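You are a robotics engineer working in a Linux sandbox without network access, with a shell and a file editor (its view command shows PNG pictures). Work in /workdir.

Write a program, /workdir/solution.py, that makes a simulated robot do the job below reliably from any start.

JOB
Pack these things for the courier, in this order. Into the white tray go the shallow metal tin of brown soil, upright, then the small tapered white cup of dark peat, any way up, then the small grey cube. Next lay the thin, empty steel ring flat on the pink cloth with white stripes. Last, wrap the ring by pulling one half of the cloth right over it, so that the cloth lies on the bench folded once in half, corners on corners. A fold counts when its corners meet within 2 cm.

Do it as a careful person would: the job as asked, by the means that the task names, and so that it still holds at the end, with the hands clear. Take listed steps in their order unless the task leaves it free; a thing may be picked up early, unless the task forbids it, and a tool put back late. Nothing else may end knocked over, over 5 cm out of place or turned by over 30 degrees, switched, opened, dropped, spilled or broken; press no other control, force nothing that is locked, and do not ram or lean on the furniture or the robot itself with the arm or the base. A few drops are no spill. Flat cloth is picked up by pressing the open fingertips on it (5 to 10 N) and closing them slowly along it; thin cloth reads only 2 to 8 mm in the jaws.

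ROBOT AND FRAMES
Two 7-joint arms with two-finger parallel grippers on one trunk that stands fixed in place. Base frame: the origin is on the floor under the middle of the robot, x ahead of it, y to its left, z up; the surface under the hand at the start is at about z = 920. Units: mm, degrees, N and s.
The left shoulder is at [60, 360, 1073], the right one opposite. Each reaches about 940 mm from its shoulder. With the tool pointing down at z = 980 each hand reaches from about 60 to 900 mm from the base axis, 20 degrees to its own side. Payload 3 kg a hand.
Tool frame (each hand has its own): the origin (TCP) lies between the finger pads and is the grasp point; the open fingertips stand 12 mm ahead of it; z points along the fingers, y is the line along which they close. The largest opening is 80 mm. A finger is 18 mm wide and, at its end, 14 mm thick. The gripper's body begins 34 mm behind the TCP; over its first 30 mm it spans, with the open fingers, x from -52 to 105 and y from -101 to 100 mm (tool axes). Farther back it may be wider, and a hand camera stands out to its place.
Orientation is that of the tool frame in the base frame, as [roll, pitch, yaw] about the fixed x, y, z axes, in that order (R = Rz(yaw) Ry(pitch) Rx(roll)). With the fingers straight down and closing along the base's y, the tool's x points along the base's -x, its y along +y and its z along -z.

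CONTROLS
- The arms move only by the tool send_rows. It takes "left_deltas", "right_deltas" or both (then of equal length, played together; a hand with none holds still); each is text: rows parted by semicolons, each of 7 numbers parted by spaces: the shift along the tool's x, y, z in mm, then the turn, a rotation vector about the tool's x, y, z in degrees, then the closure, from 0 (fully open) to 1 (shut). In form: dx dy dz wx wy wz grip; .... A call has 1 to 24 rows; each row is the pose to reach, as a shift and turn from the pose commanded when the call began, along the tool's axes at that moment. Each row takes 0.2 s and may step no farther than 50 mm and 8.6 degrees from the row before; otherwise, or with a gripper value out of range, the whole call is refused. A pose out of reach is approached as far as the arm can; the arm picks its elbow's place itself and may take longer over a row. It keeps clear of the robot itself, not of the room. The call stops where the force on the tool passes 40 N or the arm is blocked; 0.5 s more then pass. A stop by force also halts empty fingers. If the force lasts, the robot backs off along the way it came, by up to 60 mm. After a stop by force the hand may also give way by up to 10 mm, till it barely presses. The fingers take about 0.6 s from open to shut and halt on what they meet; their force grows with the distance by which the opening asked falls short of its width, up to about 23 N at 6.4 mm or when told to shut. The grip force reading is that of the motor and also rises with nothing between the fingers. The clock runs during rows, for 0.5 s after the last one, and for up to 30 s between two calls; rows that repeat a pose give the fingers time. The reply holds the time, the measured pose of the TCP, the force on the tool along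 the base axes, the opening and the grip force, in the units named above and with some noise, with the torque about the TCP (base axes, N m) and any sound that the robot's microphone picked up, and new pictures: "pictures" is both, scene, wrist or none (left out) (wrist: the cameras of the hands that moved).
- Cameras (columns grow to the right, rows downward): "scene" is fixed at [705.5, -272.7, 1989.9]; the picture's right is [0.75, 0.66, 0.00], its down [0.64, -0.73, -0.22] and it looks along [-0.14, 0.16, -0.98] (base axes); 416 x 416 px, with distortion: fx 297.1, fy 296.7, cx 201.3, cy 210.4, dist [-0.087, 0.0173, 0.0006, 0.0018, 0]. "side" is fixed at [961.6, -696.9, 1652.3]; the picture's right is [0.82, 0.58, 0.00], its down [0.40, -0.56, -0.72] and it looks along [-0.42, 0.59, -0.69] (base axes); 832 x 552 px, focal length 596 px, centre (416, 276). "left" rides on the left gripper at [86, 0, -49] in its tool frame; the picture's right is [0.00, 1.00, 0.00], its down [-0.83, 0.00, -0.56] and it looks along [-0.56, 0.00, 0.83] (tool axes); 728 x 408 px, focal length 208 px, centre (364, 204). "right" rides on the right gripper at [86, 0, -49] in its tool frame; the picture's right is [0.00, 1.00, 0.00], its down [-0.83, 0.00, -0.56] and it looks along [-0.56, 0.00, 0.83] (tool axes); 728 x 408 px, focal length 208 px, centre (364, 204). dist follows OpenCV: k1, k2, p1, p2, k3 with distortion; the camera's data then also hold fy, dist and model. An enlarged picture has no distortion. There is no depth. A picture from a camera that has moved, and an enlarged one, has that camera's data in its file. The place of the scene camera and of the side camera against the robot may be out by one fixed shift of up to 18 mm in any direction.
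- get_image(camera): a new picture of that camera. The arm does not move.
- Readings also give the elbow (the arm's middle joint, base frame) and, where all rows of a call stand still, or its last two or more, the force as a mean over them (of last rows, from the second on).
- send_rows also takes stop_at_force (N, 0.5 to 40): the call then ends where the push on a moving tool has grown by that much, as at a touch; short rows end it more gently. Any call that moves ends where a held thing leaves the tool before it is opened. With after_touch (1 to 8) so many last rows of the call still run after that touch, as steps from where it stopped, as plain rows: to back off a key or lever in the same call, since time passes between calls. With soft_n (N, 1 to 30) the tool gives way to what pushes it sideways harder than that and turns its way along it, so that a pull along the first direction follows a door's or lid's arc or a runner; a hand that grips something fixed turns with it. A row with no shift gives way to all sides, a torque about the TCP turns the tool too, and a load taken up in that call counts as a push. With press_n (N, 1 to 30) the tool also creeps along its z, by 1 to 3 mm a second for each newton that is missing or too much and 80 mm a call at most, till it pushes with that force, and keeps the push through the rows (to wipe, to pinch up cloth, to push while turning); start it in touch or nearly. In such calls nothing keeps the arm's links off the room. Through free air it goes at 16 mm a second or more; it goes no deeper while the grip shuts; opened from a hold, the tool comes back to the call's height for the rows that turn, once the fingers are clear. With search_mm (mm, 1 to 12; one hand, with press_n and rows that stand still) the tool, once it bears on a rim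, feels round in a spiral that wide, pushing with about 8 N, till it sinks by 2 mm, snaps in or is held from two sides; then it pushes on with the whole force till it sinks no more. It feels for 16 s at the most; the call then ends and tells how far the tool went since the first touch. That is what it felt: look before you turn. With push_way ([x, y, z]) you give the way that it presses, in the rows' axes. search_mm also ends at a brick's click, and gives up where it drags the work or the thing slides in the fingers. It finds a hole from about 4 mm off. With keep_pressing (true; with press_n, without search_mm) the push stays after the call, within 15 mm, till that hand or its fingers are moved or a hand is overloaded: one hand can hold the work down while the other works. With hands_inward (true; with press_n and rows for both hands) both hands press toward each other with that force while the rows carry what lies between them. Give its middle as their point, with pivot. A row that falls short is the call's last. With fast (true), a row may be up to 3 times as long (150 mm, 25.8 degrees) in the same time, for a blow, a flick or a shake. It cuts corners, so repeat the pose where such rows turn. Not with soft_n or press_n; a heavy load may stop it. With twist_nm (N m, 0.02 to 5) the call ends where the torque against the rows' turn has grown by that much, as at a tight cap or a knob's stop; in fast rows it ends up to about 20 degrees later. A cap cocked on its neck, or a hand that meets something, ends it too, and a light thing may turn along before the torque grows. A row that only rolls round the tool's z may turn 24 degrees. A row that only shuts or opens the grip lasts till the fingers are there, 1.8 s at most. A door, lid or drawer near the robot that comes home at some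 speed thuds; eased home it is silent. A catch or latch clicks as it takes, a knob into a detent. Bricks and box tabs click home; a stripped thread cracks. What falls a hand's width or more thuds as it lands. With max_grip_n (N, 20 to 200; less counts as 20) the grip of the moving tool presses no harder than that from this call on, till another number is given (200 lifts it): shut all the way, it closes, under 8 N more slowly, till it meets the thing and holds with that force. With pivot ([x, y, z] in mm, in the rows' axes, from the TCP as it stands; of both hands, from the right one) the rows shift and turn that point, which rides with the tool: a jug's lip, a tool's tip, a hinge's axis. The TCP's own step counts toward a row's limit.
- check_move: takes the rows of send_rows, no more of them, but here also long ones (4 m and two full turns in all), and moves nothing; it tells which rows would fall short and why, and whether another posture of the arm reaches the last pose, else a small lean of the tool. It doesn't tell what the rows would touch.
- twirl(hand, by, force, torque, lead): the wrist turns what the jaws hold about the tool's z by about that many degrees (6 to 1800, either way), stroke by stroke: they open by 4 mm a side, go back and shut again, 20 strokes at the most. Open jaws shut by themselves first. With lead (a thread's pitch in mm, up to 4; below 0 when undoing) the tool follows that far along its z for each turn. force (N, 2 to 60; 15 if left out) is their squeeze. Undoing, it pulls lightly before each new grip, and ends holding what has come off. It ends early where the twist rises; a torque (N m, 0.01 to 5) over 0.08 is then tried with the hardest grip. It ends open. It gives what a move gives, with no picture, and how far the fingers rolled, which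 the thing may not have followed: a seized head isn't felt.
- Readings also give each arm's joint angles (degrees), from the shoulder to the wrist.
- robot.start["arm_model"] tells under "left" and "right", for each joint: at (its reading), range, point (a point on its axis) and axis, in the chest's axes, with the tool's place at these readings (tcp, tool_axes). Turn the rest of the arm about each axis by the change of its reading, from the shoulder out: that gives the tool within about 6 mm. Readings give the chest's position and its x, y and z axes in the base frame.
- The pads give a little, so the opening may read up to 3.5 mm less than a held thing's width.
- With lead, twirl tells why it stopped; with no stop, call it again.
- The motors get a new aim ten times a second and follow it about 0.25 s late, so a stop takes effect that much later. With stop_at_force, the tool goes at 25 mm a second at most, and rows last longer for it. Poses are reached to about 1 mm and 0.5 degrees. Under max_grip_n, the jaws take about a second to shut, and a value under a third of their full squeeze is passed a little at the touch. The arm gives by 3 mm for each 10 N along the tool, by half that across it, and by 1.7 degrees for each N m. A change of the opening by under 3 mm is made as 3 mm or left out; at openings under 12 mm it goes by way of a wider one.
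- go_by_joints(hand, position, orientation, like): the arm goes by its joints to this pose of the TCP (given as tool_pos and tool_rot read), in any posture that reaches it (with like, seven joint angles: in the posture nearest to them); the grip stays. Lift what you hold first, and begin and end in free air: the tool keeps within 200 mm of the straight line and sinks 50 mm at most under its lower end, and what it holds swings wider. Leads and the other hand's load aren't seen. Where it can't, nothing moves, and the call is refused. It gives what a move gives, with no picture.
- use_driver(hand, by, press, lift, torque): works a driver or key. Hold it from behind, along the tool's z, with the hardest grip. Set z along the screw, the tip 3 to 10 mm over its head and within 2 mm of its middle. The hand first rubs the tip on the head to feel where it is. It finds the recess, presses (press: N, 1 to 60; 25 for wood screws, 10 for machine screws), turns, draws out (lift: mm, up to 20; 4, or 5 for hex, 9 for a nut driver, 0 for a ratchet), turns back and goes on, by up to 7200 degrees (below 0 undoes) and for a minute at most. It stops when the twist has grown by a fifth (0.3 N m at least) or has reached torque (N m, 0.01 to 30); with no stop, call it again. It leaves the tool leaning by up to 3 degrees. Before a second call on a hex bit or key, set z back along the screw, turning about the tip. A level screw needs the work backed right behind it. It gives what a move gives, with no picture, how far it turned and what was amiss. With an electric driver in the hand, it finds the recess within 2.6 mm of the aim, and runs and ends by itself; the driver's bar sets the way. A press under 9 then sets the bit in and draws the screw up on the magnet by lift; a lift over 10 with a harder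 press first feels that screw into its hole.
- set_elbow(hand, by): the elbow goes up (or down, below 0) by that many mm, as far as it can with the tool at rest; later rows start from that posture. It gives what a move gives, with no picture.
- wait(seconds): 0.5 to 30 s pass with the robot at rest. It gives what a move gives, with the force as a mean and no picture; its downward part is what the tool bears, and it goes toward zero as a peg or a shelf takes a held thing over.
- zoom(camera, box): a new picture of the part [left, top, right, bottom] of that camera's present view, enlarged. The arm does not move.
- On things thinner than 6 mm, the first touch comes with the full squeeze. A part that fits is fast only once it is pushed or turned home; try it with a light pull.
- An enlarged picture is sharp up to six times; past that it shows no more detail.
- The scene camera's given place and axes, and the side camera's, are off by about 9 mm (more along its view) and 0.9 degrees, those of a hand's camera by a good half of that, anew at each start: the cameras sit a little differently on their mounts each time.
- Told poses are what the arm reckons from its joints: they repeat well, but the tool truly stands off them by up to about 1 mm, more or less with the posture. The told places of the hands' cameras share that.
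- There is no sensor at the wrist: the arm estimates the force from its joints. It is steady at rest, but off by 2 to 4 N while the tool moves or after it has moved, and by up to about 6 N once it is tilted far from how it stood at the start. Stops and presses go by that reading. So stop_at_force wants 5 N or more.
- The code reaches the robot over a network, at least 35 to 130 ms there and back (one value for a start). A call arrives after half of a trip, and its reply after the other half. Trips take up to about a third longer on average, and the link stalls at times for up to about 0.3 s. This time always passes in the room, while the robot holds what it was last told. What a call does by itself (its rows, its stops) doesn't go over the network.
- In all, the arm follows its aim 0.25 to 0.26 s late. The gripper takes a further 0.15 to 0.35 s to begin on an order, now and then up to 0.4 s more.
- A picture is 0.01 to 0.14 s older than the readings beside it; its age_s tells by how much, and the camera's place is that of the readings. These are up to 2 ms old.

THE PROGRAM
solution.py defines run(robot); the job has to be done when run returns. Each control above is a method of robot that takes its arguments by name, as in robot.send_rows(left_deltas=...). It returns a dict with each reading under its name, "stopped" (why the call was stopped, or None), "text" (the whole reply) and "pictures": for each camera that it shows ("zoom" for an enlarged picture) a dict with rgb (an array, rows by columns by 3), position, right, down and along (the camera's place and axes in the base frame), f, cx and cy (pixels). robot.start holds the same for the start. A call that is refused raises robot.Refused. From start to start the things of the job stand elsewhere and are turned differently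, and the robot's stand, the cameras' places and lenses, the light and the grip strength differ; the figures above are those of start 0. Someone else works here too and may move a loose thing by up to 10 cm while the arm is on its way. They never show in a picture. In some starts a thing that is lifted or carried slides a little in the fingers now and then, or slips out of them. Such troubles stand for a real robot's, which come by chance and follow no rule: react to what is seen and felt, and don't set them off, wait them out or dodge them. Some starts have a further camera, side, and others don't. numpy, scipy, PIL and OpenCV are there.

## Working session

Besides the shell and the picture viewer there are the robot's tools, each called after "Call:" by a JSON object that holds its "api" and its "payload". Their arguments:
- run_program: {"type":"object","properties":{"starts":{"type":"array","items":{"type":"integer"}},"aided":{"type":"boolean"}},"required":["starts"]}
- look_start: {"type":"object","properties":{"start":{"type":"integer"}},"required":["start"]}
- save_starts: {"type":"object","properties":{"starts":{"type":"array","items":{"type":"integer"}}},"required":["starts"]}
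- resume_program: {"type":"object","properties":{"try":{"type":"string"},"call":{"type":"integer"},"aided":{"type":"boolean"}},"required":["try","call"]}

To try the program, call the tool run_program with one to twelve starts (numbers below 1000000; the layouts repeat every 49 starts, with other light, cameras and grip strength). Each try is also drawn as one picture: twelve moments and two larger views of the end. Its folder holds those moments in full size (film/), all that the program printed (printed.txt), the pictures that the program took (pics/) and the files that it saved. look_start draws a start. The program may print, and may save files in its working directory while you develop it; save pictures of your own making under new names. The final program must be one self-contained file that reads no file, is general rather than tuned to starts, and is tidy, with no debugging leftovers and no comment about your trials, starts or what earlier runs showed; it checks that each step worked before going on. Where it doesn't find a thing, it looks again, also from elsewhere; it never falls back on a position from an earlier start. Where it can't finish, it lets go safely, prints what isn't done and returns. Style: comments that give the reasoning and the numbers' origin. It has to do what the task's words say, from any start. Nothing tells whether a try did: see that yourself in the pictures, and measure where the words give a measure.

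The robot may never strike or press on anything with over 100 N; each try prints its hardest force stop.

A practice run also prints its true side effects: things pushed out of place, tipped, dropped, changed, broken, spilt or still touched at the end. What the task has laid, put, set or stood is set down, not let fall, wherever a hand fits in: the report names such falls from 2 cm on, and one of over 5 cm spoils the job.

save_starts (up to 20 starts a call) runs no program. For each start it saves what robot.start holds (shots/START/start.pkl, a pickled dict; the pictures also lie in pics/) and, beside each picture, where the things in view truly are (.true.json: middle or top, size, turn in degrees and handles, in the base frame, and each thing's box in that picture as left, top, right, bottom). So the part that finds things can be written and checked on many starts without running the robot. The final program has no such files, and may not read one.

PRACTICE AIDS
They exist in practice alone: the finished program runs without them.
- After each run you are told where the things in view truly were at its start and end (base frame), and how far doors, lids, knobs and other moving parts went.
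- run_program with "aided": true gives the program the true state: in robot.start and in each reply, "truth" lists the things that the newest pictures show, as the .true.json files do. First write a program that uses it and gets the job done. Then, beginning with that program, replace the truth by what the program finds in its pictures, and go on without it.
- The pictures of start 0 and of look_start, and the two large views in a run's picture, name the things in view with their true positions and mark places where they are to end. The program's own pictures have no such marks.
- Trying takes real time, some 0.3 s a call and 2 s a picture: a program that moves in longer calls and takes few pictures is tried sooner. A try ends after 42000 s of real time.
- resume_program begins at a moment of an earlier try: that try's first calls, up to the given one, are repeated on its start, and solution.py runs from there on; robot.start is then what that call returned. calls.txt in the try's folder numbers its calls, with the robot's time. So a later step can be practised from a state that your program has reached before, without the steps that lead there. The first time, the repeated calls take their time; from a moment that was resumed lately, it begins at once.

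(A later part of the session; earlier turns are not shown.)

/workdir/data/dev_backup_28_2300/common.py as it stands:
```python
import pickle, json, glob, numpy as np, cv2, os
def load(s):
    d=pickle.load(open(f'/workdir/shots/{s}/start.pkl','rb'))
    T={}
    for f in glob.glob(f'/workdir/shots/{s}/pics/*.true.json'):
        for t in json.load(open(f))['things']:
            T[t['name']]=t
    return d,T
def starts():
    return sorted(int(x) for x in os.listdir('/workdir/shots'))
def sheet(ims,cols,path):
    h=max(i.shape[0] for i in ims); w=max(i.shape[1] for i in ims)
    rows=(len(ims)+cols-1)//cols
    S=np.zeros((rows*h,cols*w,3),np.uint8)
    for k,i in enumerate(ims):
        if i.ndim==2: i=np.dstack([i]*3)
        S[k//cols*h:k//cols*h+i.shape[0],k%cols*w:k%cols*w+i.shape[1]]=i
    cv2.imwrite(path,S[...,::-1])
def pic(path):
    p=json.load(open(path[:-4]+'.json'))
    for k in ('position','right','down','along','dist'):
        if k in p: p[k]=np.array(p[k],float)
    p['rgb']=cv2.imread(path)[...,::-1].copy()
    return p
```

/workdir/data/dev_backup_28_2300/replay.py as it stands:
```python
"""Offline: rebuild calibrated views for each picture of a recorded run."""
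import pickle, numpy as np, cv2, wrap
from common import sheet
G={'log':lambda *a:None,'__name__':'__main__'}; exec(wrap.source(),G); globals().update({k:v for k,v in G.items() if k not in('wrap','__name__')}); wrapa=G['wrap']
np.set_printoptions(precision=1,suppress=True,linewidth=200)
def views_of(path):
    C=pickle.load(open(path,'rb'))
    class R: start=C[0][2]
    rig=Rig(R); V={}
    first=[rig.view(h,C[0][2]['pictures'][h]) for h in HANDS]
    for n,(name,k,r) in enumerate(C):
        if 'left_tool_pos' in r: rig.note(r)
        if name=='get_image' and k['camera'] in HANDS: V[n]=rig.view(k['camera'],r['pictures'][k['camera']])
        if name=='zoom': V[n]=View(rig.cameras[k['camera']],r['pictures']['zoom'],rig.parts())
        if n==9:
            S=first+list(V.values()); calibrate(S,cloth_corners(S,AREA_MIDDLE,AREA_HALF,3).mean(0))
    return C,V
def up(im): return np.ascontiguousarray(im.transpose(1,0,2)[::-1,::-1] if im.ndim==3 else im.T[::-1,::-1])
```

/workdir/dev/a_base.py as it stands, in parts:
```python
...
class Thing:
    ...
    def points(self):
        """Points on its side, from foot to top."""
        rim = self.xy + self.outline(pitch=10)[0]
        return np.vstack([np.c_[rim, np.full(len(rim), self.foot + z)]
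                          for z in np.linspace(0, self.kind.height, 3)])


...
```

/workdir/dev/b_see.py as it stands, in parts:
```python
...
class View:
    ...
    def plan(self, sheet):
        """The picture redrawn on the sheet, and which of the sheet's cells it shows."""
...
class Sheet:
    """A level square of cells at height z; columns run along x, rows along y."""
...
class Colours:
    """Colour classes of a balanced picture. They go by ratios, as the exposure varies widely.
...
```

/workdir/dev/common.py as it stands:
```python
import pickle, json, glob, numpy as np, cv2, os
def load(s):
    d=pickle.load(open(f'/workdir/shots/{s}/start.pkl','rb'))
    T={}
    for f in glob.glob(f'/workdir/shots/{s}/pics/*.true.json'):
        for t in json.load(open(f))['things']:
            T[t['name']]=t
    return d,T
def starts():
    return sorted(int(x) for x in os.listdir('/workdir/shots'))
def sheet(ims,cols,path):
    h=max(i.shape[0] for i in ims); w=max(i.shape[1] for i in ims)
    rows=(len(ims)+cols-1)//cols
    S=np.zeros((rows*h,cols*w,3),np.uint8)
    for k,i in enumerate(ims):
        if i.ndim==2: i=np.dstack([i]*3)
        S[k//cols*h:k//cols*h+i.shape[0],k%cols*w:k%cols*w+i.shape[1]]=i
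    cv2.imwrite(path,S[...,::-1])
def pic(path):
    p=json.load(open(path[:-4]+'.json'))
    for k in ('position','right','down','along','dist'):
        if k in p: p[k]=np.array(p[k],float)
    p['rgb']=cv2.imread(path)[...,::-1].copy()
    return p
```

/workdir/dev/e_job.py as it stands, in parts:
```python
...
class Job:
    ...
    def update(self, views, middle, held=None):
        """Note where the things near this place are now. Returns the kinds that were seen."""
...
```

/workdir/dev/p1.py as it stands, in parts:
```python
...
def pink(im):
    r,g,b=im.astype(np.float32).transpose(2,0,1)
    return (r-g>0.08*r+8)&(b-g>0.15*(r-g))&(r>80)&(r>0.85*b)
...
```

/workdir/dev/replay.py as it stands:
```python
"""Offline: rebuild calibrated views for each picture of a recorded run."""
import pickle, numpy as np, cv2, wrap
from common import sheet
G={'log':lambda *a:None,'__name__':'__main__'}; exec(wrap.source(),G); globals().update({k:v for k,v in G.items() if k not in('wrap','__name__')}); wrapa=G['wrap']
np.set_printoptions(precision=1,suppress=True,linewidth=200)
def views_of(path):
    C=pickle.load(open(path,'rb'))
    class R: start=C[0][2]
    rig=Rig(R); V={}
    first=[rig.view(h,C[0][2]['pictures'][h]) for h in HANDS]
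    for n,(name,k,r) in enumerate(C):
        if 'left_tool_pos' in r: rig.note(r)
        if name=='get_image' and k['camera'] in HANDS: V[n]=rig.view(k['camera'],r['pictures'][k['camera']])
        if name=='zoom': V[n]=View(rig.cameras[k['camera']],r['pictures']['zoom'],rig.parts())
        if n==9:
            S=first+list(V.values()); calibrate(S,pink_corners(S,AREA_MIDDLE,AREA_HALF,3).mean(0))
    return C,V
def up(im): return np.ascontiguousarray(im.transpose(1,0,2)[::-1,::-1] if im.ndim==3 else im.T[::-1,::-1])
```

Call:
{"api": "run_program", "payload": {"starts": [769,784,785,786,788,789,790,791,792,794,795,796], "aided": true}}

```text
start 769: the program ran to its end; ended at 175 s after 116 calls; force stops 0; side effects: none; picture: runs/040_start769/film.png
truly, at the start (base frame, mm): wet soil tin middle [330.0, 265.0, 934.0], turned -75.0 degrees; sample tray middle [535.0, 146.0, 935.0], turned -83.0 degrees; peat crucible middle [322.0, 100.0, 940.0], turned -177.0 degrees; test mortar cube middle [341.0, 503.0, 945.0], turned 84.0 degrees; specimen ring middle [732.0, 19.0, 930.0], turned 86.0 degrees; dish cloth middle [511.0, -121.0, 921.0], its own corners [[355.0, 38.0, 921.0], [353.0, -265.0, 921.0], [657.0, -273.0, 921.0], [659.0, 29.0, 921.0]], 100% lying open; island right side top [600.0, -50.0, 920.0], turned -90.0 degrees; rubber bung middle [713.0, 240.0, 934.0], turned -90.0 degrees
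truly, at the end (base frame, mm): wet soil tin middle [505.0, 130.0, 938.0], turned -75.0 degrees; sample tray middle [535.0, 146.0, 935.0], turned -83.0 degrees; peat crucible middle [577.0, 125.0, 944.0], turned -133.0 degrees; test mortar cube middle [550.0, 184.0, 949.0], turned 9.0 degrees; specimen ring middle [541.0, -119.0, 931.0], turned 86.0 degrees; dish cloth middle [572.0, -122.0, 925.0], its own corners [[654.0, 23.0, 924.0], [642.0, -264.0, 923.0], [645.0, -273.0, 921.0], [647.0, 29.0, 921.0]], 52% lying open; island right side top [600.0, -50.0, 920.0], turned -90.0 degrees; rubber bung middle [713.0, 240.0, 934.0], turned -90.0 degrees; red clay sample bag middle [870.0, 180.0, 929.0]
truly, parts that move: core cabinet left drawer slides from 0 (shut) to 360 (open) mm: 0 at the start, 0 to 0 on the way, 0 at the end; core cabinet right drawer slides from 0 (shut) to 360 (open) mm: 0 at the start, 0 to 0 on the way, 0 at the end
ok Done: finding the things.
 Done: the tin into the tray.
 Done: the cup into the tray.
 Done: the cube into the tray.
 Done: the ring onto the cloth.
 Done: the fold over the ring.
 Done: the last look at the tray.

start 784: the program ran to its end; ended at 151 s after 103 calls; force stops 0; side effects: none; picture: runs/040_start784/film.png
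truly, at the start (base frame, mm): wet soil tin middle [763.0, 356.0, 934.0], turned -86.0 degrees; sample tray middle [783.0, 69.0, 935.0], turned 133.0 degrees; peat crucible middle [462.0, 81.0, 940.0], turned 17.0 degrees; test mortar cube middle [701.0, 192.0, 945.0], turned 165.0 degrees; specimen ring middle [659.0, -435.0, 930.0], turned -85.0 degrees; dish cloth middle [523.0, -129.0, 921.0], its own corners [[525.0, 94.0, 921.0], [310.0, -119.0, 921.0], [519.0, -339.0, 921.0], [734.0, -127.0, 921.0]], 100% lying open; island right side top [636.0, -141.0, 920.0], turned -135.0 degrees; rubber stamp middle [820.0, -424.0, 959.0], turned -45.0 degrees
truly, at the end (base frame, mm): wet soil tin middle [748.0, 54.0, 938.0], turned 5.0 degrees; sample tray middle [783.0, 69.0, 935.0], turned 133.0 degrees; peat crucible middle [788.0, 109.0, 944.0], turned 91.0 degrees; test mortar cube middle [825.0, 41.0, 949.0], turned 135.0 degrees; specimen ring middle [498.0, -147.0, 931.0], turned -82.0 degrees; dish cloth middle [479.0, -172.0, 925.0], its own corners [[319.0, -115.0, 926.0], [320.0, -110.0, 921.0], [529.0, -331.0, 921.0], [523.0, -322.0, 925.0]], 51% lying open; island right side top [636.0, -141.0, 920.0], turned -135.0 degrees; rubber bung middle [920.0, -15.0, 934.0], turned -135.0 degrees
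truly, parts that move: core cabinet right drawer slides from 0 (shut) to 360 (open) mm: 0 at the start, 0 to 0 on the way, 0 at the end
ok Done: finding the things.
 Done: the tin into the tray.
 Done: the cup into the tray.
 Done: the cube into the tray.
 Done: the ring onto the cloth.
 Done: the fold over the ring.
 Done: the last look at the tray.

start 785: the program ran to its end; ended at 150 s after 104 calls; force stops 0; side effects: none; picture: runs/040_start785/film.png
truly, at the start (base frame, mm): wet soil tin middle [386.0, 203.0, 934.0], turned 9.0 degrees; sample tray middle [569.0, 159.0, 935.0], turned 4.0 degrees; peat crucible middle [416.0, 130.0, 940.0], turned 168.0 degrees; test mortar cube middle [422.0, 290.0, 945.0], turned -90.0 degrees; specimen ring middle [817.0, 20.0, 930.0], turned -51.0 degrees; dish cloth middle [511.0, -121.0, 921.0], its own corners [[355.0, 37.0, 921.0], [353.0, -265.0, 921.0], [657.0, -274.0, 921.0], [659.0, 29.0, 921.0]], 100% lying open; island right side top [600.0, -50.0, 920.0], turned -90.0 degrees; rubber bung middle [725.0, 240.0, 934.0], turned -90.0 degrees; rubber stamp middle [930.0, -120.0, 959.0], turned 0.0 degrees; red clay sample bag middle [870.0, 180.0, 929.0]
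truly, at the end (base frame, mm): wet soil tin middle [567.0, 125.0, 938.0], turned 9.0 degrees; sample tray middle [569.0, 159.0, 935.0], turned 4.0 degrees; peat crucible middle [541.0, 191.0, 944.0], turned 122.0 degrees; test mortar cube middle [616.0, 183.0, 949.0], turned 15.0 degrees; specimen ring middle [540.0, -118.0, 931.0], turned -51.0 degrees; dish cloth middle [572.0, -121.0, 925.0], its own corners [[651.0, 24.0, 924.0], [642.0, -263.0, 923.0], [645.0, -272.0, 921.0], [647.0, 30.0, 921.0]], 52% lying open; island right side top [600.0, -50.0, 920.0], turned -90.0 degrees; rubber bung middle [725.0, 240.0, 934.0], turned -90.0 degrees; red clay sample bag middle [870.0, 180.0, 929.0]
truly, parts that move: core cabinet left drawer slides from 0 (shut) to 360 (open) mm: 0 at the start, 0 to 0 on the way, 0 at the end; core cabinet right drawer slides from 0 (shut) to 360 (open) mm: 0 at the start, 0 to 0 on the way, 0 at the end
ok Done: finding the things.
 Done: the tin into the tray.
 Done: the cup into the tray.
 Done: the cube into the tray.
 Done: the ring onto the cloth.
 Done: the fold over the ring.
 Done: the last look at the tray.

start 786: the program ran to its end; ended at 161 s after 109 calls; force stops 0; side effects: none; picture: runs/040_start786/film.png
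truly, at the start (base frame, mm): wet soil tin middle [383.0, 345.0, 934.0], turned -64.0 degrees; sample tray middle [600.0, 225.0, 935.0], turned 91.0 degrees; peat crucible middle [445.0, 141.0, 940.0], turned -140.0 degrees; test mortar cube middle [394.0, 232.0, 945.0], turned 12.0 degrees; specimen ring middle [849.0, -76.0, 930.0], turned -35.0 degrees; dish cloth middle [561.0, -71.0, 921.0], its own corners [[405.0, 87.0, 921.0], [403.0, -215.0, 921.0], [707.0, -224.0, 921.0], [709.0, 79.0, 921.0]], 100% lying open; island right side top [650.0, 0.0, 920.0], turned -90.0 degrees; rubber bung middle [777.0, 290.0, 934.0], turned -90.0 degrees; rubber stamp middle [980.0, -70.0, 959.0], turned 0.0 degrees
truly, at the end (base frame, mm): wet soil tin middle [567.0, 217.0, 938.0], turned -110.0 degrees; sample tray middle [600.0, 225.0, 935.0], turned 91.0 degrees; peat crucible middle [631.0, 198.0, 944.0], turned -123.0 degrees; test mortar cube middle [619.0, 263.0, 949.0], turned 57.0 degrees; specimen ring middle [523.0, -70.0, 931.0], turned -34.0 degrees; dish cloth middle [490.0, -71.0, 925.0], its own corners [[416.0, 86.0, 921.0], [416.0, -217.0, 921.0], [412.0, -213.0, 930.0], [422.0, 80.0, 925.0]], 51% lying open; island right side top [650.0, 0.0, 920.0], turned -90.0 degrees; rubber bung middle [777.0, 290.0, 934.0], turned -90.0 degrees; red clay sample bag middle [920.0, 230.0, 929.0]
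truly, parts that move: core cabinet left drawer slides from 0 (shut) to 360 (open) mm: 0 at the start, 0 to 0 on the way, 0 at the end; core cabinet right drawer slides from 0 (shut) to 360 (open) mm: 0 at the start, 0 to 0 on the way, 0 at the end
ok Done: finding the things.
 Done: the tin into the tray.
 Done: the cup into the tray.
 Done: the cube into the tray.
 Done: the ring onto the cloth.
 Done: the fold over the ring.
 Done: the last look at the tray.

start 788: the program ran to its end; ended at 162 s after 105 calls; force stops 0; side effects: none; picture: runs/040_start788/film.png
truly, at the start (base frame, mm): wet soil tin middle [771.0, 296.0, 934.0], turned -168.0 degrees; sample tray middle [779.0, 22.0, 935.0], turned -137.0 degrees; peat crucible middle [655.0, -62.0, 940.0], turned 126.0 degrees; test mortar cube middle [653.0, 192.0, 945.0], turned -163.0 degrees; specimen ring middle [618.0, -486.0, 930.0], turned 2.0 degrees; dish cloth middle [523.0, -199.0, 921.0], its own corners [[525.0, 23.0, 921.0], [310.0, -190.0, 921.0], [519.0, -410.0, 921.0], [734.0, -198.0, 921.0]], 100% lying open; island right side top [636.0, -212.0, 920.0], turned -135.0 degrees; rubber stamp middle [820.0, -495.0, 959.0], turned -45.0 degrees
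truly, at the end (base frame, mm): wet soil tin middle [746.0, 39.0, 938.0], turned -168.0 degrees; sample tray middle [779.0, 22.0, 935.0], turned -137.0 degrees; peat crucible middle [783.0, -20.0, 944.0], turned -113.0 degrees; test mortar cube middle [816.0, 39.0, 949.0], turned 17.0 degrees; specimen ring middle [498.0, -219.0, 931.0], turned 3.0 degrees; dish cloth middle [478.0, -243.0, 925.0], its own corners [[319.0, -187.0, 928.0], [319.0, -183.0, 921.0], [528.0, -402.0, 921.0], [520.0, -393.0, 926.0]], 52% lying open; island right side top [636.0, -212.0, 920.0], turned -135.0 degrees; rubber bung middle [936.0, -101.0, 934.0], turned -135.0 degrees
truly, parts that move: core cabinet right drawer slides from 0 (shut) to 360 (open) mm: 0 at the start, 0 to 0 on the way, 0 at the end; core cabinet left drawer slides from 0 (shut) to 360 (open) mm: 0 at the start, 0 to 0 on the way, 0 at the end
ok Done: finding the things.
 Done: the tin into the tray.
 Done: the cup into the tray.
 Done: the cube into the tray.
 Done: the ring onto the cloth.
 Done: the fold over the ring.
 Done: the last look at the tray.

start 789: the program ran to its end; ended at 156 s after 103 calls; force stops 0; side effects: none; picture: runs/040_start789/film.png
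truly, at the start (base frame, mm): wet soil tin middle [435.0, 191.0, 934.0], turned 81.0 degrees; sample tray middle [605.0, 225.0, 935.0], turned -177.0 degrees; peat crucible middle [359.0, 47.0, 940.0], turned 7.0 degrees; test mortar cube middle [424.0, 267.0, 945.0], turned -11.0 degrees; specimen ring middle [767.0, 125.0, 930.0], turned -51.0 degrees; dish cloth middle [561.0, -121.0, 921.0], its own corners [[405.0, 37.0, 921.0], [403.0, -265.0, 921.0], [707.0, -274.0, 921.0], [709.0, 29.0, 921.0]], 100% lying open; island right side top [650.0, -50.0, 920.0], turned -90.0 degrees; rubber stamp middle [980.0, -120.0, 959.0], turned 0.0 degrees; rubber bung middle [783.0, 240.0, 934.0], turned -90.0 degrees
truly, at the end (base frame, mm): wet soil tin middle [592.0, 191.0, 938.0], turned 97.0 degrees; sample tray middle [605.0, 225.0, 935.0], turned -177.0 degrees; peat crucible middle [578.0, 256.0, 944.0], turned -7.0 degrees; test mortar cube middle [652.0, 239.0, 949.0], turned -86.0 degrees; specimen ring middle [524.0, -119.0, 931.0], turned -49.0 degrees; dish cloth middle [492.0, -121.0, 925.0], its own corners [[417.0, 37.0, 921.0], [417.0, -266.0, 921.0], [415.0, -264.0, 928.0], [422.0, 29.0, 924.0]], 51% lying open; island right side top [650.0, -50.0, 920.0], turned -90.0 degrees; rubber bung middle [783.0, 240.0, 934.0], turned -90.0 degrees; red clay sample bag middle [920.0, 180.0, 929.0]
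truly, parts that move: core cabinet left drawer slides from 0 (shut) to 360 (open) mm: 0 at the start, 0 to 0 on the way, 0 at the end; core cabinet right drawer slides from 0 (shut) to 360 (open) mm: 0 at the start, 0 to 0 on the way, 0 at the end
ok Done: finding the things.
 Done: the tin into the tray.
 Done: the cup into the tray.
 Done: the cube into the tray.
 Done: the ring onto the cloth.
 Done: the fold over the ring.
 Done: the last look at the tray.

start 790: the program ran to its end; ended at 175 s after 117 calls; force stops 0; side effects: none; picture: runs/040_start790/film.png
truly, at the start (base frame, mm): wet soil tin middle [341.0, 278.0, 934.0], turned 123.0 degrees; sample tray middle [575.0, 180.0, 935.0], turned -90.0 degrees; peat crucible middle [321.0, 138.0, 940.0], turned 116.0 degrees; test mortar cube middle [431.0, 116.0, 945.0], turned -66.0 degrees; specimen ring middle [814.0, -5.0, 930.0], turned 180.0 degrees; dish cloth middle [511.0, -121.0, 921.0], its own corners [[355.0, 37.0, 921.0], [353.0, -265.0, 921.0], [657.0, -274.0, 921.0], [659.0, 29.0, 921.0]], 100% lying open; island right side top [600.0, -50.0, 920.0], turned -90.0 degrees; rubber bung middle [735.0, 240.0, 934.0], turned -90.0 degrees; rubber stamp middle [930.0, -120.0, 959.0], turned 0.0 degrees; red clay sample bag middle [870.0, 180.0, 929.0]
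truly, at the end (base frame, mm): wet soil tin middle [539.0, 168.0, 938.0], turned 108.0 degrees; sample tray middle [575.0, 180.0, 935.0], turned -90.0 degrees; peat crucible middle [604.0, 154.0, 944.0], turned 146.0 degrees; test mortar cube middle [586.0, 230.0, 949.0], turned 175.0 degrees; specimen ring middle [537.0, -120.0, 931.0], turned 179.0 degrees; dish cloth middle [569.0, -125.0, 924.0], its own corners [[652.0, 17.0, 925.0], [637.0, -268.0, 924.0], [638.0, -277.0, 921.0], [647.0, 25.0, 921.0]], 52% lying open; island right side top [600.0, -50.0, 920.0], turned -90.0 degrees; rubber bung middle [735.0, 240.0, 934.0], turned -90.0 degrees; red clay sample bag middle [870.0, 180.0, 929.0]
truly, parts that move: core cabinet left drawer slides from 0 (shut) to 360 (open) mm: 0 at the start, 0 to 0 on the way, 0 at the end; core cabinet right drawer slides from 0 (shut) to 360 (open) mm: 0 at the start, 0 to 0 on the way, 0 at the end
ok Done: finding the things.
 Done: the tin into the tray.
 Done: the cup into the tray.
 Done: the cube into the tray.
 Done: the ring onto the cloth.
 Trying again: a hand lost the cloth.
 Done: the fold over the ring.
 Done: the last look at the tray.

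start 791: the program ran to its end; ended at 150 s after 104 calls; force stops 0; side effects: none; picture: runs/040_start791/film.png
truly, at the start (base frame, mm): wet soil tin middle [370.0, 146.0, 934.0], turned 5.0 degrees; sample tray middle [565.0, 207.0, 935.0], turned -84.0 degrees; peat crucible middle [322.0, 54.0, 940.0], turned 109.0 degrees; test mortar cube middle [415.0, 290.0, 945.0], turned -90.0 degrees; specimen ring middle [821.0, -251.0, 930.0], turned -172.0 degrees; dish cloth middle [511.0, -121.0, 921.0], its own corners [[355.0, 38.0, 921.0], [353.0, -265.0, 921.0], [657.0, -273.0, 921.0], [659.0, 29.0, 921.0]], 100% lying open; island right side top [600.0, -50.0, 920.0], turned -90.0 degrees; rubber bung middle [718.0, 240.0, 934.0], turned -90.0 degrees; rubber stamp middle [930.0, -120.0, 959.0], turned 0.0 degrees
truly, at the end (base frame, mm): wet soil tin middle [531.0, 198.0, 938.0], turned -10.0 degrees; sample tray middle [565.0, 207.0, 935.0], turned -84.0 degrees; peat crucible middle [600.0, 185.0, 944.0], turned 154.0 degrees; test mortar cube middle [583.0, 249.0, 949.0], turned 58.0 degrees; specimen ring middle [540.0, -119.0, 931.0], turned -172.0 degrees; dish cloth middle [572.0, -122.0, 925.0], its own corners [[654.0, 22.0, 925.0], [641.0, -265.0, 924.0], [644.0, -273.0, 921.0], [647.0, 30.0, 921.0]], 52% lying open; island right side top [600.0, -50.0, 920.0], turned -90.0 degrees; rubber bung middle [718.0, 240.0, 934.0], turned -90.0 degrees; red clay sample bag middle [870.0, 180.0, 929.0]
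truly, parts that move: core cabinet left drawer slides from 0 (shut) to 360 (open) mm: 0 at the start, 0 to 0 on the way, 0 at the end; core cabinet right drawer slides from 0 (shut) to 360 (open) mm: 0 at the start, 0 to 0 on the way, 0 at the end
ok Done: finding the things.
 Done: the tin into the tray.
 Done: the cup into the tray.
 Done: the cube into the tray.
 Done: the ring onto the cloth.
 Done: the fold over the ring.
 Done: the last look at the tray.

start 792: the program ran to its end; ended at 153 s after 122 calls; force stops 0; side effects: none; picture: runs/040_start792/film.png
truly, at the start (base frame, mm): wet soil tin middle [427.0, 231.0, 934.0], turned 33.0 degrees; sample tray middle [604.0, 269.0, 935.0], turned 176.0 degrees; peat crucible middle [442.0, 126.0, 940.0], turned -147.0 degrees; test mortar cube middle [399.0, 320.0, 945.0], turned -71.0 degrees; specimen ring middle [762.0, 41.0, 930.0], turned -120.0 degrees; dish cloth middle [561.0, -71.0, 921.0], its own corners [[405.0, 87.0, 921.0], [403.0, -215.0, 921.0], [707.0, -224.0, 921.0], [709.0, 79.0, 921.0]], 100% lying open; island right side top [650.0, 0.0, 920.0], turned -90.0 degrees; rubber bung middle [740.0, 264.0, 934.0], turned -90.0 degrees
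truly, at the end (base frame, mm): wet soil tin middle [613.0, 237.0, 938.0], turned 49.0 degrees; sample tray middle [604.0, 269.0, 935.0], turned 176.0 degrees; peat crucible middle [631.0, 304.0, 944.0], turned 153.0 degrees; test mortar cube middle [558.0, 284.0, 949.0], turned -101.0 degrees; specimen ring middle [531.0, -68.0, 931.0], turned -121.0 degrees; dish cloth middle [561.0, -71.0, 921.0], its own corners [[405.0, 87.0, 921.0], [403.0, -215.0, 921.0], [707.0, -224.0, 921.0], [709.0, 79.0, 921.0]], 100% lying open; island right side top [650.0, 0.0, 920.0], turned -90.0 degrees; rubber bung middle [740.0, 264.0, 934.0], turned -90.0 degrees
truly, parts that move: core cabinet left drawer slides from 0 (shut) to 360 (open) mm: 0 at the start, 0 to 0 on the way, 0 at the end
ok Done: finding the things.
 Done: the tin into the tray.
 Done: the cup into the tray.
 Done: the cube into the tray.
 Done: the ring onto the cloth.
 Not done: the fold over the ring; the last look at the tray. Reason: the cloth and the ring do not lie still.

start 794: the program ran to its end; ended at 148 s after 103 calls; force stops 0; side effects: none; picture: runs/040_start794/film.png
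truly, at the start (base frame, mm): wet soil tin middle [507.0, 245.0, 934.0], turned 175.0 degrees; sample tray middle [666.0, 157.0, 935.0], turned 108.0 degrees; peat crucible middle [431.0, 244.0, 940.0], turned -74.0 degrees; test mortar cube middle [434.0, 129.0, 945.0], turned -14.0 degrees; specimen ring middle [849.0, -229.0, 930.0], turned 162.0 degrees; dish cloth middle [611.0, -121.0, 921.0], its own corners [[455.0, 37.0, 921.0], [453.0, -265.0, 921.0], [757.0, -274.0, 921.0], [759.0, 29.0, 921.0]], 100% lying open; island right side top [700.0, -50.0, 920.0], turned -90.0 degrees; rubber bung middle [841.0, 240.0, 934.0], turned -90.0 degrees
truly, at the end (base frame, mm): wet soil tin middle [635.0, 134.0, 938.0], turned 175.0 degrees; sample tray middle [666.0, 157.0, 935.0], turned 108.0 degrees; peat crucible middle [703.0, 143.0, 944.0], turned -30.0 degrees; test mortar cube middle [663.0, 207.0, 949.0], turned -75.0 degrees; specimen ring middle [575.0, -117.0, 931.0], turned 162.0 degrees; dish cloth middle [541.0, -119.0, 925.0], its own corners [[468.0, 38.0, 921.0], [465.0, -265.0, 921.0], [463.0, -261.0, 931.0], [474.0, 33.0, 925.0]], 51% lying open; island right side top [700.0, -50.0, 920.0], turned -90.0 degrees; rubber bung middle [841.0, 240.0, 934.0], turned -90.0 degrees; red clay sample bag middle [970.0, 180.0, 929.0]
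truly, parts that move: core cabinet left drawer slides from 0 (shut) to 360 (open) mm: 0 at the start, 0 to 0 on the way, 0 at the end; core cabinet right drawer slides from 0 (shut) to 360 (open) mm: 0 at the start, 0 to 0 on the way, 0 at the end
ok Done: finding the things.
 Done: the tin into the tray.
 Done: the cup into the tray.
 Done: the cube into the tray.
 Done: the ring onto the cloth.
 Done: the fold over the ring.
 Done: the last look at the tray.

start 795: the program ran to its end; ended at 159 s after 105 calls; force stops 0; side effects: none; picture: runs/040_start795/film.png
truly, at the start (base frame, mm): wet soil tin middle [756.0, 366.0, 934.0], turned 118.0 degrees; sample tray middle [817.0, 63.0, 935.0], turned 135.0 degrees; peat crucible middle [583.0, 92.0, 940.0], turned -159.0 degrees; test mortar cube middle [713.0, 268.0, 945.0], turned 0.0 degrees; specimen ring middle [836.0, -189.0, 930.0], turned -169.0 degrees; dish cloth middle [523.0, -129.0, 921.0], its own corners [[525.0, 94.0, 921.0], [310.0, -119.0, 921.0], [519.0, -339.0, 921.0], [734.0, -127.0, 921.0]], 100% lying open; island right side top [636.0, -141.0, 920.0], turned -135.0 degrees
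truly, at the end (base frame, mm): wet soil tin middle [785.0, 46.0, 938.0], turned -137.0 degrees; sample tray middle [817.0, 63.0, 935.0], turned 135.0 degrees; peat crucible middle [825.0, 103.0, 944.0], turned 81.0 degrees; test mortar cube middle [847.0, 25.0, 949.0], turned -30.0 degrees; specimen ring middle [500.0, -148.0, 931.0], turned -169.0 degrees; dish cloth middle [481.0, -172.0, 925.0], its own corners [[322.0, -118.0, 926.0], [320.0, -111.0, 921.0], [530.0, -331.0, 921.0], [527.0, -321.0, 926.0]], 52% lying open; island right side top [636.0, -141.0, 920.0], turned -135.0 degrees; rubber bung middle [938.0, -33.0, 934.0], turned -135.0 degrees
ok Done: finding the things.
 Done: the tin into the tray.
 Done: the cup into the tray.
 Done: the cube into the tray.
 Done: the ring onto the cloth.
 Done: the fold over the ring.
 Done: the last look at the tray.

start 796: the program ran to its end; ended at 157 s after 103 calls; force stops 0; side effects: none; picture: runs/040_start796/film.png
truly, at the start (base frame, mm): wet soil tin middle [581.0, 191.0, 934.0], turned 154.0 degrees; sample tray middle [760.0, 75.0, 935.0], turned 135.0 degrees; peat crucible middle [496.0, 105.0, 940.0], turned 100.0 degrees; test mortar cube middle [662.0, 325.0, 945.0], turned -38.0 degrees; specimen ring middle [545.0, -333.0, 930.0], turned -16.0 degrees; dish cloth middle [452.0, -129.0, 921.0], its own corners [[455.0, 94.0, 921.0], [239.0, -119.0, 921.0], [448.0, -339.0, 921.0], [664.0, -127.0, 921.0]], 100% lying open; island right side top [566.0, -141.0, 920.0], turned -135.0 degrees; rubber stamp middle [750.0, -424.0, 959.0], turned -45.0 degrees; rubber bung middle [851.0, -16.0, 934.0], turned -135.0 degrees; red clay sample bag middle [920.0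, -170.0, 929.0]
truly, at the end (base frame, mm): wet soil tin middle [733.0, 55.0, 938.0], turned -161.0 degrees; sample tray middle [760.0, 75.0, 935.0], turned 135.0 degrees; peat crucible middle [764.0, 115.0, 944.0], turned 175.0 degrees; test mortar cube middle [810.0, 54.0, 949.0], turned -38.0 degrees; specimen ring middle [429.0, -145.0, 931.0], turned -17.0 degrees; dish cloth middle [409.0, -169.0, 925.0], its own corners [[252.0, -110.0, 929.0], [249.0, -110.0, 921.0], [458.0, -330.0, 921.0], [452.0, -318.0, 925.0]], 52% lying open; island right side top [566.0, -141.0, 920.0], turned -135.0 degrees; rubber bung middle [851.0, -16.0, 934.0], turned -135.0 degrees
ok Done: finding the things.
 Done: the tin into the tray.
 Done: the cup into the tray.
 Done: the cube into the tray.
 Done: the ring onto the cloth.
 Done: the fold over the ring.
 Done: the last look at the tray.
```

```bash
cd /workdir/dev; python rep.py 040 | grep -e '==' -e MISS -e Trying -e widths | cut -c1-120 | sed 's/\[.wall.*//' | paste -s | sed 's/==/\n/g; s/  */ /g'; sed -n '/Done: the cube/,$p' ../runs/040_start792/log.txt | grep -v -e 'check every' -e '^  File' -e 'update [ct]' | cut -c1-170 | head -48; sed -n '/Done: the ring/,/Trying/p' ../runs/040_start790/log.txt | grep -v -e update | cut -c1-200 | tail -14
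```

```text
 769 (layout 34) done 7 calls 114 	 TRUE MISS [(([ 7., -6., 3.]), (9.7)), (([-3., 9., 2.]), (9.7))]	
 784 (layout 0) done 7 calls 101 	 TRUE MISS [(([-1., -5., 5.]), (7.1)), (([ 6., -9., -4.]), (11.5))]	
 785 (layout 1) done 7 calls 102 	 TRUE MISS [(([ 4., -6., 3.]), (7.8)), (([-3., 9., 2.]), (9.7))]	
 786 (layout 2) done 7 calls 107 	 TRUE MISS [(([-6., 6., -4.]), (9.4)), (([ 4., -4., -9.]), (10.6))]	
 788 (layout 4) done 7 calls 103 	 TRUE MISS [(([ 0., -4., 7.]), (8.1)), (([ 8., -9., -5.]), (13.0))]	
 789 (layout 5) done 7 calls 101 	 TRUE MISS [(([-5., 8., -3.]), (9.9)), (([ 2., -2., -7.]), (7.5))]	
 790 (layout 6) done 7 calls 115 	 widths [0.0, 2.2]	 widths [0.0, 2.2]	 widths [0.0, 2.2]	 Trying again: a hand lost the cloth.	 TRUE MISS [(([ 5., -8., 4.]), (10.2)), (([-1., 9., 3.]), (9.5))]	
 791 (layout 7) done 7 calls 102 	 TRUE MISS [(([ 7., -8., 4.]), (11.4)), (([-3., 8., 3.]), (9.1))]	
 792 (layout 8) done 5 calls 119 	 TRUE MISS [(([ 2., 302., 0.]), (302.0)), (([ -2., -303., 0.]), (303.0))]	
 794 (layout 10) done 7 calls 101 	 TRUE MISS [(([-6., 5., -4.]), (8.8)), (([ 2., -4., -10.]), (11.0))]	
 795 (layout 11) done 7 calls 103 	 TRUE MISS [(([ 2., -7., 5.]), (8.8)), (([ 3., -10., -5.]), (11.6))]	
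 796 (layout 12) done 7 calls 101 	 TRUE MISS [(([3., 0., 8.]), (8.5)), (([ 6., -12., -4.]), (14.0))]
Done: the cube into the tray.
fold option -0.09 [-1.  -0.2]
approach ring left [761.1  40.6 936.  -20.    0.   80. ] [551.8 -81.6 937.  -20.    0.   74. ]
    #68 t100.5 rows 10 l [760.9  39.7 985.7] F[-0.  0.  1.] w80.0 g0 
  update ring [758.7  41.1] 0.00 0.84 [-2.3  0.5]
    #72 t105.8 rows 11 l [758.4  41.2 935.5] F[-1.  1.  3.] w80.0 g0 
    #73 t107.1 rows 1 l [758.3  41.  935.9] F[-0.  0.  3.] w62.4 g18 
width 62.40
    #74 t108.9 rows 6 l [758.9  41.1 980.8] F[-0.  0.  2.] w62.4 g18 
      TRUTH specimen ring [762.  40. 975.] yaw -120.0 tilt 0
put [551.8 -81.6 937.  -20.    0.   74. ]
    #76 t111.7 rows 11 l [552.  -81.5 981.8] F[ 0. -0.  1.] w62.4 g18 
      TRUTH specimen ring [555. -83. 976.] yaw -121.0 tilt 0
  cloth shift [593.2 -74.3] 0.50 [-3.  -0.5] [11  1]
    #79 t114.6 rows 10 r [ 594.  -373.7 1259.5] F[-1.  1. -1.] w80.0 g0 
cloth found [ 457.8   79.1  406.8 -212.4  706.6 -219.9  708.1   79.1]
put [527.9 -66.4 937.  -20.    0.   74. ]
    #83 t116.8 rows 4 l [527.5 -66.5 981.4] F[-0. -0.  0.] w62.4 g19 
      TRUTH specimen ring [531. -68. 975.] yaw -120.0 tilt 0
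  cloth shift [569.9 -68.5] 0.83 [-2.  0.] [6 0]
    #86 t119.8 rows 11 l [527.6 -66.6 936.8] F[-0. -1.  1.] w62.4 g19 
      TRUTH specimen ring [531. -68. 931.] yaw -121.0 tilt 0
short 0.80
    #87 t121.0 rows 1 l [527.6 -66.6 936.7] F[-0. -0.  1.] w74.4 g0 
    #88 t122.6 rows 5 l [528.4 -67.  994.9] F[-1.  0.  2.] w74.4 g0 
  update ring [528.3 -67.7] 0.00 0.60 [ 0.4 -1.3]
Done: the ring onto the cloth.
    #91 check left hand would fall short: row 5, 6 (row 5: the arm would meet the other arm; short by 7.0 mm and 4.0 degrees; another posture of the arm reaches the last 
    #93 t126.1 rows 12 l [ 688.3   50.4 1009.4] F[-0.  0.  3.] w28.3 g0 
    #94 t128.7 rows 10 r [ 691.9 -189.3 1010.5] F[-1.  1.  0.] w28.0 g0 
  update ring [532.1 -66.4] 0.00 0.52 [3.8 1.3]
  cloth shift [569.9 -68.5] 0.58 [-6.   1.5] [14  1]
    #98 t131.6 rows 10 l [ 552.6  110.5 1260.6] F[0. 0. 2.] w80.0 g0 
    #99 t134.2 rows 10 r [ 570.2 -238.1 1261.2] F[-2.  1. -1.] w80.0 g0 
cloth found [ 407.3   86.2  411.5 -161.5  707.3 -220.   708.4   79.5]
    #104 t137.8 rows 10 l [ 690.3   50.9 1010. ] F[ 0. -1.  2.] w28.2 g0 r [ 691.7 -189.1 1009.1] F[-0.  1.  1.] w27.5 g0 
  update ring [532.1 -66.7] 0.00 0.50 [ 0.  -0.4]
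  cloth shift [558.6 -54. ] 0.63 [-0.3  0.5] [5 1]
    #108 t140.7 rows 10 l [ 558.7  116.9 1260. ] F[-1.  1.  2.] w80.0 g0 
    #109 t143.3 rows 10 r [ 559.6 -223.8 1260.7] F[-0.  1.  0.] w80.0 g0 
cloth found [ 402.9   84.9  468.4 -200.2  706.6 -219.   708.3   79.9]
    #114 t147.3 rows 10 l [ 691.5   49.3 1009.1] F[1. 0. 1.] w28.0 g0 r [ 688.6 -190.  1009. ] F[0. 1. 0.] w28.0 g0 
  update ring [532.  -67.3] 0.00 0.56 [-0.1 -0.6]
  cloth shift [571.5 -63.6] 0.65 [-0.5  0.4] [5 1]
    #118 t150.4 rows 10 l [ 563.2  110.4 1260.9] F[1. 1. 1.] w79.9 g0 
    #119 t153.0 rows 10 r [ 572.1 -234.7 1260.6] F[-0.  0. -0.] w80.0 g0 
cloth found [ 406.9   85.2  411.2 -156.6  707.4 -219.6  709.1   79.2]
Traceback (most recent call last):
insets {'left': np.float64(19.22717489864159), 'right': np.float64(18.619003016319905)}
fold {'left': (array([375.9,   6.1, 934. , -91.2,   0. ,  28. ]), array([623.2,   0.7, 947. , -91.2,   0. ,  28. ])), 'right': (array([ 372.1, -234. ,  934. ,   88.8,    0. ,   28. ]), array([ 616.7, 
    #84 t128.5 rows 4 l [375.2   6.5 937.9] F[1. 1. 0.] w27.7 g0 r [ 372.5 -235.2  938. ] F[1. 0. 2.] w28.3 g0 
    #85 t130.1 rows 5 l [375.8   6.5 933.6] F[0. 2. 8.] w27.7 g0 r [ 372.2 -234.6  933.7] F[-1.  0.  4.] w28.3 g0 
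    #86 t133.9 rows 9 l [375.5   5.8 933.7] F[-0.  2.  8.] w0.0 g20 r [ 372.8 -234.1  933.8] F[ 2. -1.  5.] w2.2 g26 
      TRUTH specimen ring [ 545. -121.  931.] yaw 178.0 tilt 0
      TRUTH dish cloth [ 367.   36.  921.  361. -263.  921.  644. -280.  921.  658.   23.  921.]
widths [0.0, 2.2]
widths [0.0, 2.2]
widths [0.0, 2.2]
    #87 t137.5 rows 9 l [376.2   6.1 997.3] F[-2.  1.  1.] w30.0 g0 r [ 372.6 -234.4  997.6] F[-0.  1. -1.] w30.0 g0 
      TRUTH dish cloth [ 354.   34.  921.  348. -263.  921.  645. -279.  921.  658.   23.  921.]
Trying again: a hand lost the cloth.
```

```bash
cd /workdir/dev; grep -e calibrated -e corners ../runs/040_start792/log.txt | cut -c1-200; cat > t_pk.py <<'E'
from replay import *
import sys
C,V=views_of(f'/workdir/data/runs/{sys.argv[1]}.pkl'); N=[int(a) for a in sys.argv[2:]]
K=np.array([t['own_corners'] for t in C[0][2]['truth'] if 'own_corners' in t][0])[:,:2]; sh=Sheet(K.mean(0),220,CLOTH_TOP,1.6); top=[];bot=[]
for n in N:
    im,m=V[n].plan(sh); c=Colours(im); r,g,b=im.astype(float).transpose(2,0,1); ins=(abs(sh.points()[...,:2]-K.mean(0)).max(-1)<130)&m
    red=((r-g)/(r+5))[ins]; blue=((b-g)/(r+5))[ins]; print(n,C[n][1].get('camera'),'cast',V[n].camera.cast.round(2).tolist(),'r',np.percentile(r[ins],[10,50,90]),'red',np.percentile(red,[30,50,90]).round(2).tolist(),'blue',np.percentile(blue,[30,50,90]).round(3).tolist(),'pink %.2f'%c.pink[ins].mean())
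    top.append(up(np.where(m[...,None],im,im//3))); bot.append(up(np.dstack([c.pink*255,m*60,m*60]).astype(np.uint8)))
cv2.imwrite('/workdir/view/a.png',np.vstack([np.hstack(top),np.hstack(bot)])[...,::-1])
E
python t_pk.py 040_792 3 4 8 100 101 102
```

```text
calibrated 0.93 [ 0.6 -5.7 -2.8 -0.1  0.1 -0.3  0.   0.   0.   0.   0.   0.  23.8 -9.4  6.2  0.2 -1.1  0.3  0.  -0.  -0.1 -0.   0.1 -0. ]
corners [ 379.9   64.4  577.1 -220.4  706.8 -221.1  709.1   79.7]
  File "sol", line 1750, in over_corners
3 left cast [1.06, 1.0, 0.94] r [144. 156. 169.] red [0.29, 0.34, 0.36] blue [0.083, 0.112, 0.123] pink 0.81
4 right cast [0.98, 0.9, 1.12] r [248. 255. 255.] red [0.3, 0.37, 0.42] blue [-0.191, -0.142, -0.123] pink 0.00
8 right cast [0.98, 0.9, 1.12] r [251. 255. 255.] red [0.32, 0.37, 0.39] blue [-0.174, -0.135, -0.127] pink 0.00
100 left cast [1.06, 1.0, 0.94] r [154. 181. 197.] red [0.28, 0.34, 0.36] blue [0.075, 0.112, 0.122] pink 0.81
101 right cast [0.98, 0.9, 1.12] r [226. 253. 255.] red [0.33, 0.39, 0.43] blue [-0.177, -0.135, -0.116] pink 0.00
102 scene cast [1.03, 1.0, 0.97] r [128. 149. 163.] red [0.34, 0.37, 0.39] blue [0.095, 0.113, 0.126] pink 0.78
```

View /workdir/view/a.png

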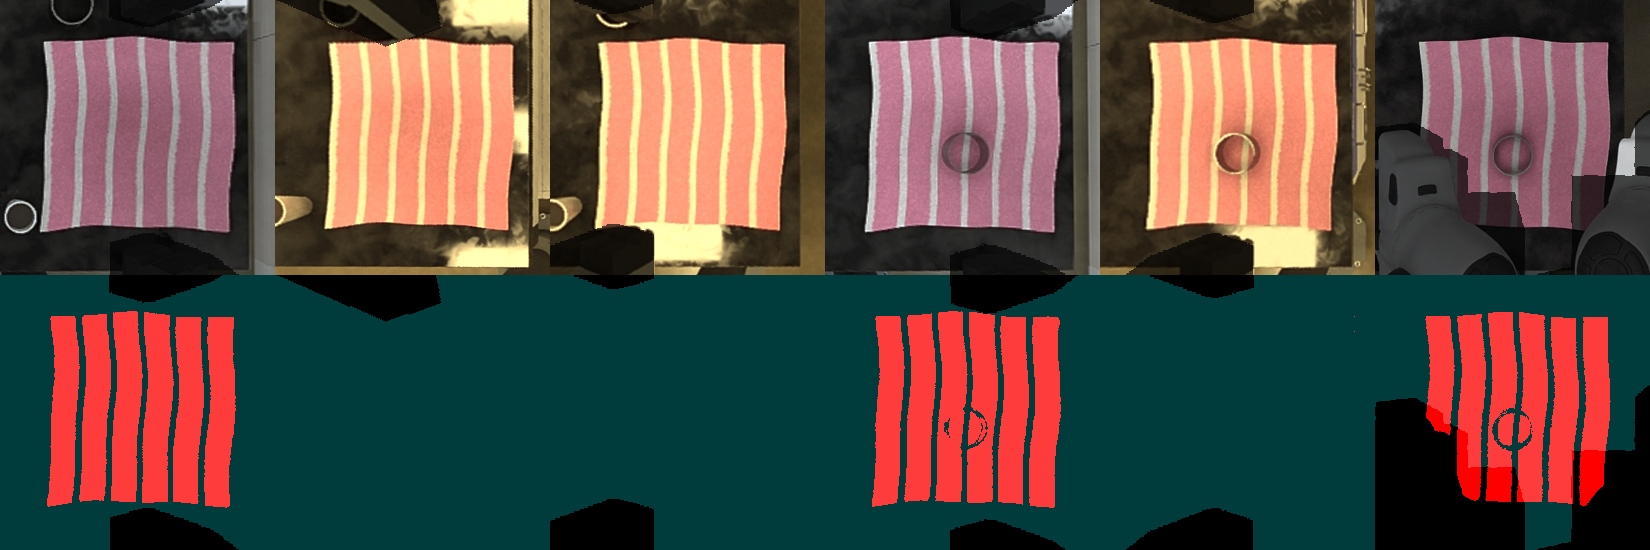

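```bash
cd /workdir/dev; cat > t_cast0.py <<'E'
import pickle,glob,numpy as np,cv2,os
D={}
for f in sorted(glob.glob('/workdir/data/runs/*.pkl')):
    s=int(f[:-4].split('_')[-1])
    if s in D: continue
    try: C=pickle.load(open(f,'rb'))
    except Exception: continue
    P={k:[C[0][2]['pictures'][k]['rgb'][::2,::2].copy()] for k in('left','right','scene')}
    for c in C[1:10]:
        if c[0]=='get_image': P[c[1]['camera']].append(c[2]['pictures'][c[1]['camera']]['rgb'][::2,::2].copy())
        if c[0]=='zoom': P['scene'].append(c[2]['pictures']['zoom']['rgb'][::2,::2].copy())
    D[s]=P
for s in range(40):
    if s not in D:
        S=pickle.load(open(f'/workdir/shots/{s}/start.pkl','rb')); D[s]={k:[S['pictures'][k]['rgb'][::2,::2].copy()] for k in('left','right','scene')}
K=list(D)
for i in range(0,len(K),16): pickle.dump({s:D[s] for s in K[i:i+16]},open('/workdir/data/casts_%d.pkl'%(i//16),'wb'))
print(len(D))
cv2.imwrite('/workdir/view/a.png',np.vstack([np.hstack(D[792][k]) for k in('left','right')])[...,::-1])
E
python t_cast0.py; cat > t_cast.py <<'E'
import pickle,glob,numpy as np
np.set_printoptions(precision=2,suppress=True,linewidth=200)
D={}
for f in glob.glob('/workdir/data/casts_*.pkl'): D.update(pickle.load(open(f,'rb')))
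def old(rgb):
    p=rgb.reshape(-1,3)[::2].astype(float); h,l=p.max(1),p.min(1); n=p[(h>20)&(h<250)&(h-l<0.25*h)]
    return np.median(n/n.mean(1,keepdims=True),0)
if __name__=='__main__':
    R=[(s,k,np.array([old(p) for p in P])) for s in D for k,P in D[s].items()]
    A=np.array([r[2][0] for r in R]); print(np.percentile(A,[0,1,5,50,95,99,100],axis=0).T)
    R=[r for r in R if len(r[2])==3]; R.sort(key=lambda r:-np.ptp(r[2],axis=0).max())
    for r in R[:10]: print(r[0],r[1],*r[2])
    print(np.percentile([np.ptp(r[2],axis=0).max() for r in R],[50,90,95]))
E
python t_cast.py
```

```text
124
[[0.91 0.96 0.98 1.02 1.06 1.08 1.13]
 [0.9  0.98 0.99 1.   1.01 1.02 1.03]
 [0.89 0.92 0.94 0.98 1.02 1.04 1.12]]
792 right [0.98 0.9  1.12] [1.1 0.9 1. ] [1.12 0.99 0.88]
27 right [0.96 1.01 1.04] [0.96 1.01 1.03] [0.98 1.02 1.02]
60 right [1.02 1.01 0.98] [1.01 1.01 0.99] [1. 1. 1.]
550 right [1.   1.02 0.99] [0.99 1.02 0.99] [0.97 1.02 1.01]
502 right [1.   1.01 0.99] [1.   1.01 0.99] [0.98 1.01 1.01]
795 right [1.   1.02 0.98] [1.   1.02 0.99] [0.98 1.02 1.01]
599 left [0.98 1.01 1.01] [0.97 1.01 1.02] [0.99 1.01 1.  ]
114 right [0.98 1.01 1.02] [0.99 1.01 1.01] [0.96 1.01 1.03]
11 left [1.   1.01 0.99] [0.99 1.01 1.01] [1.01 1.01 0.99]
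577 left [1.01 1.   0.99] [1. 1. 1.] [1.02 1.   0.98]
[0.01 0.02 0.02]
```

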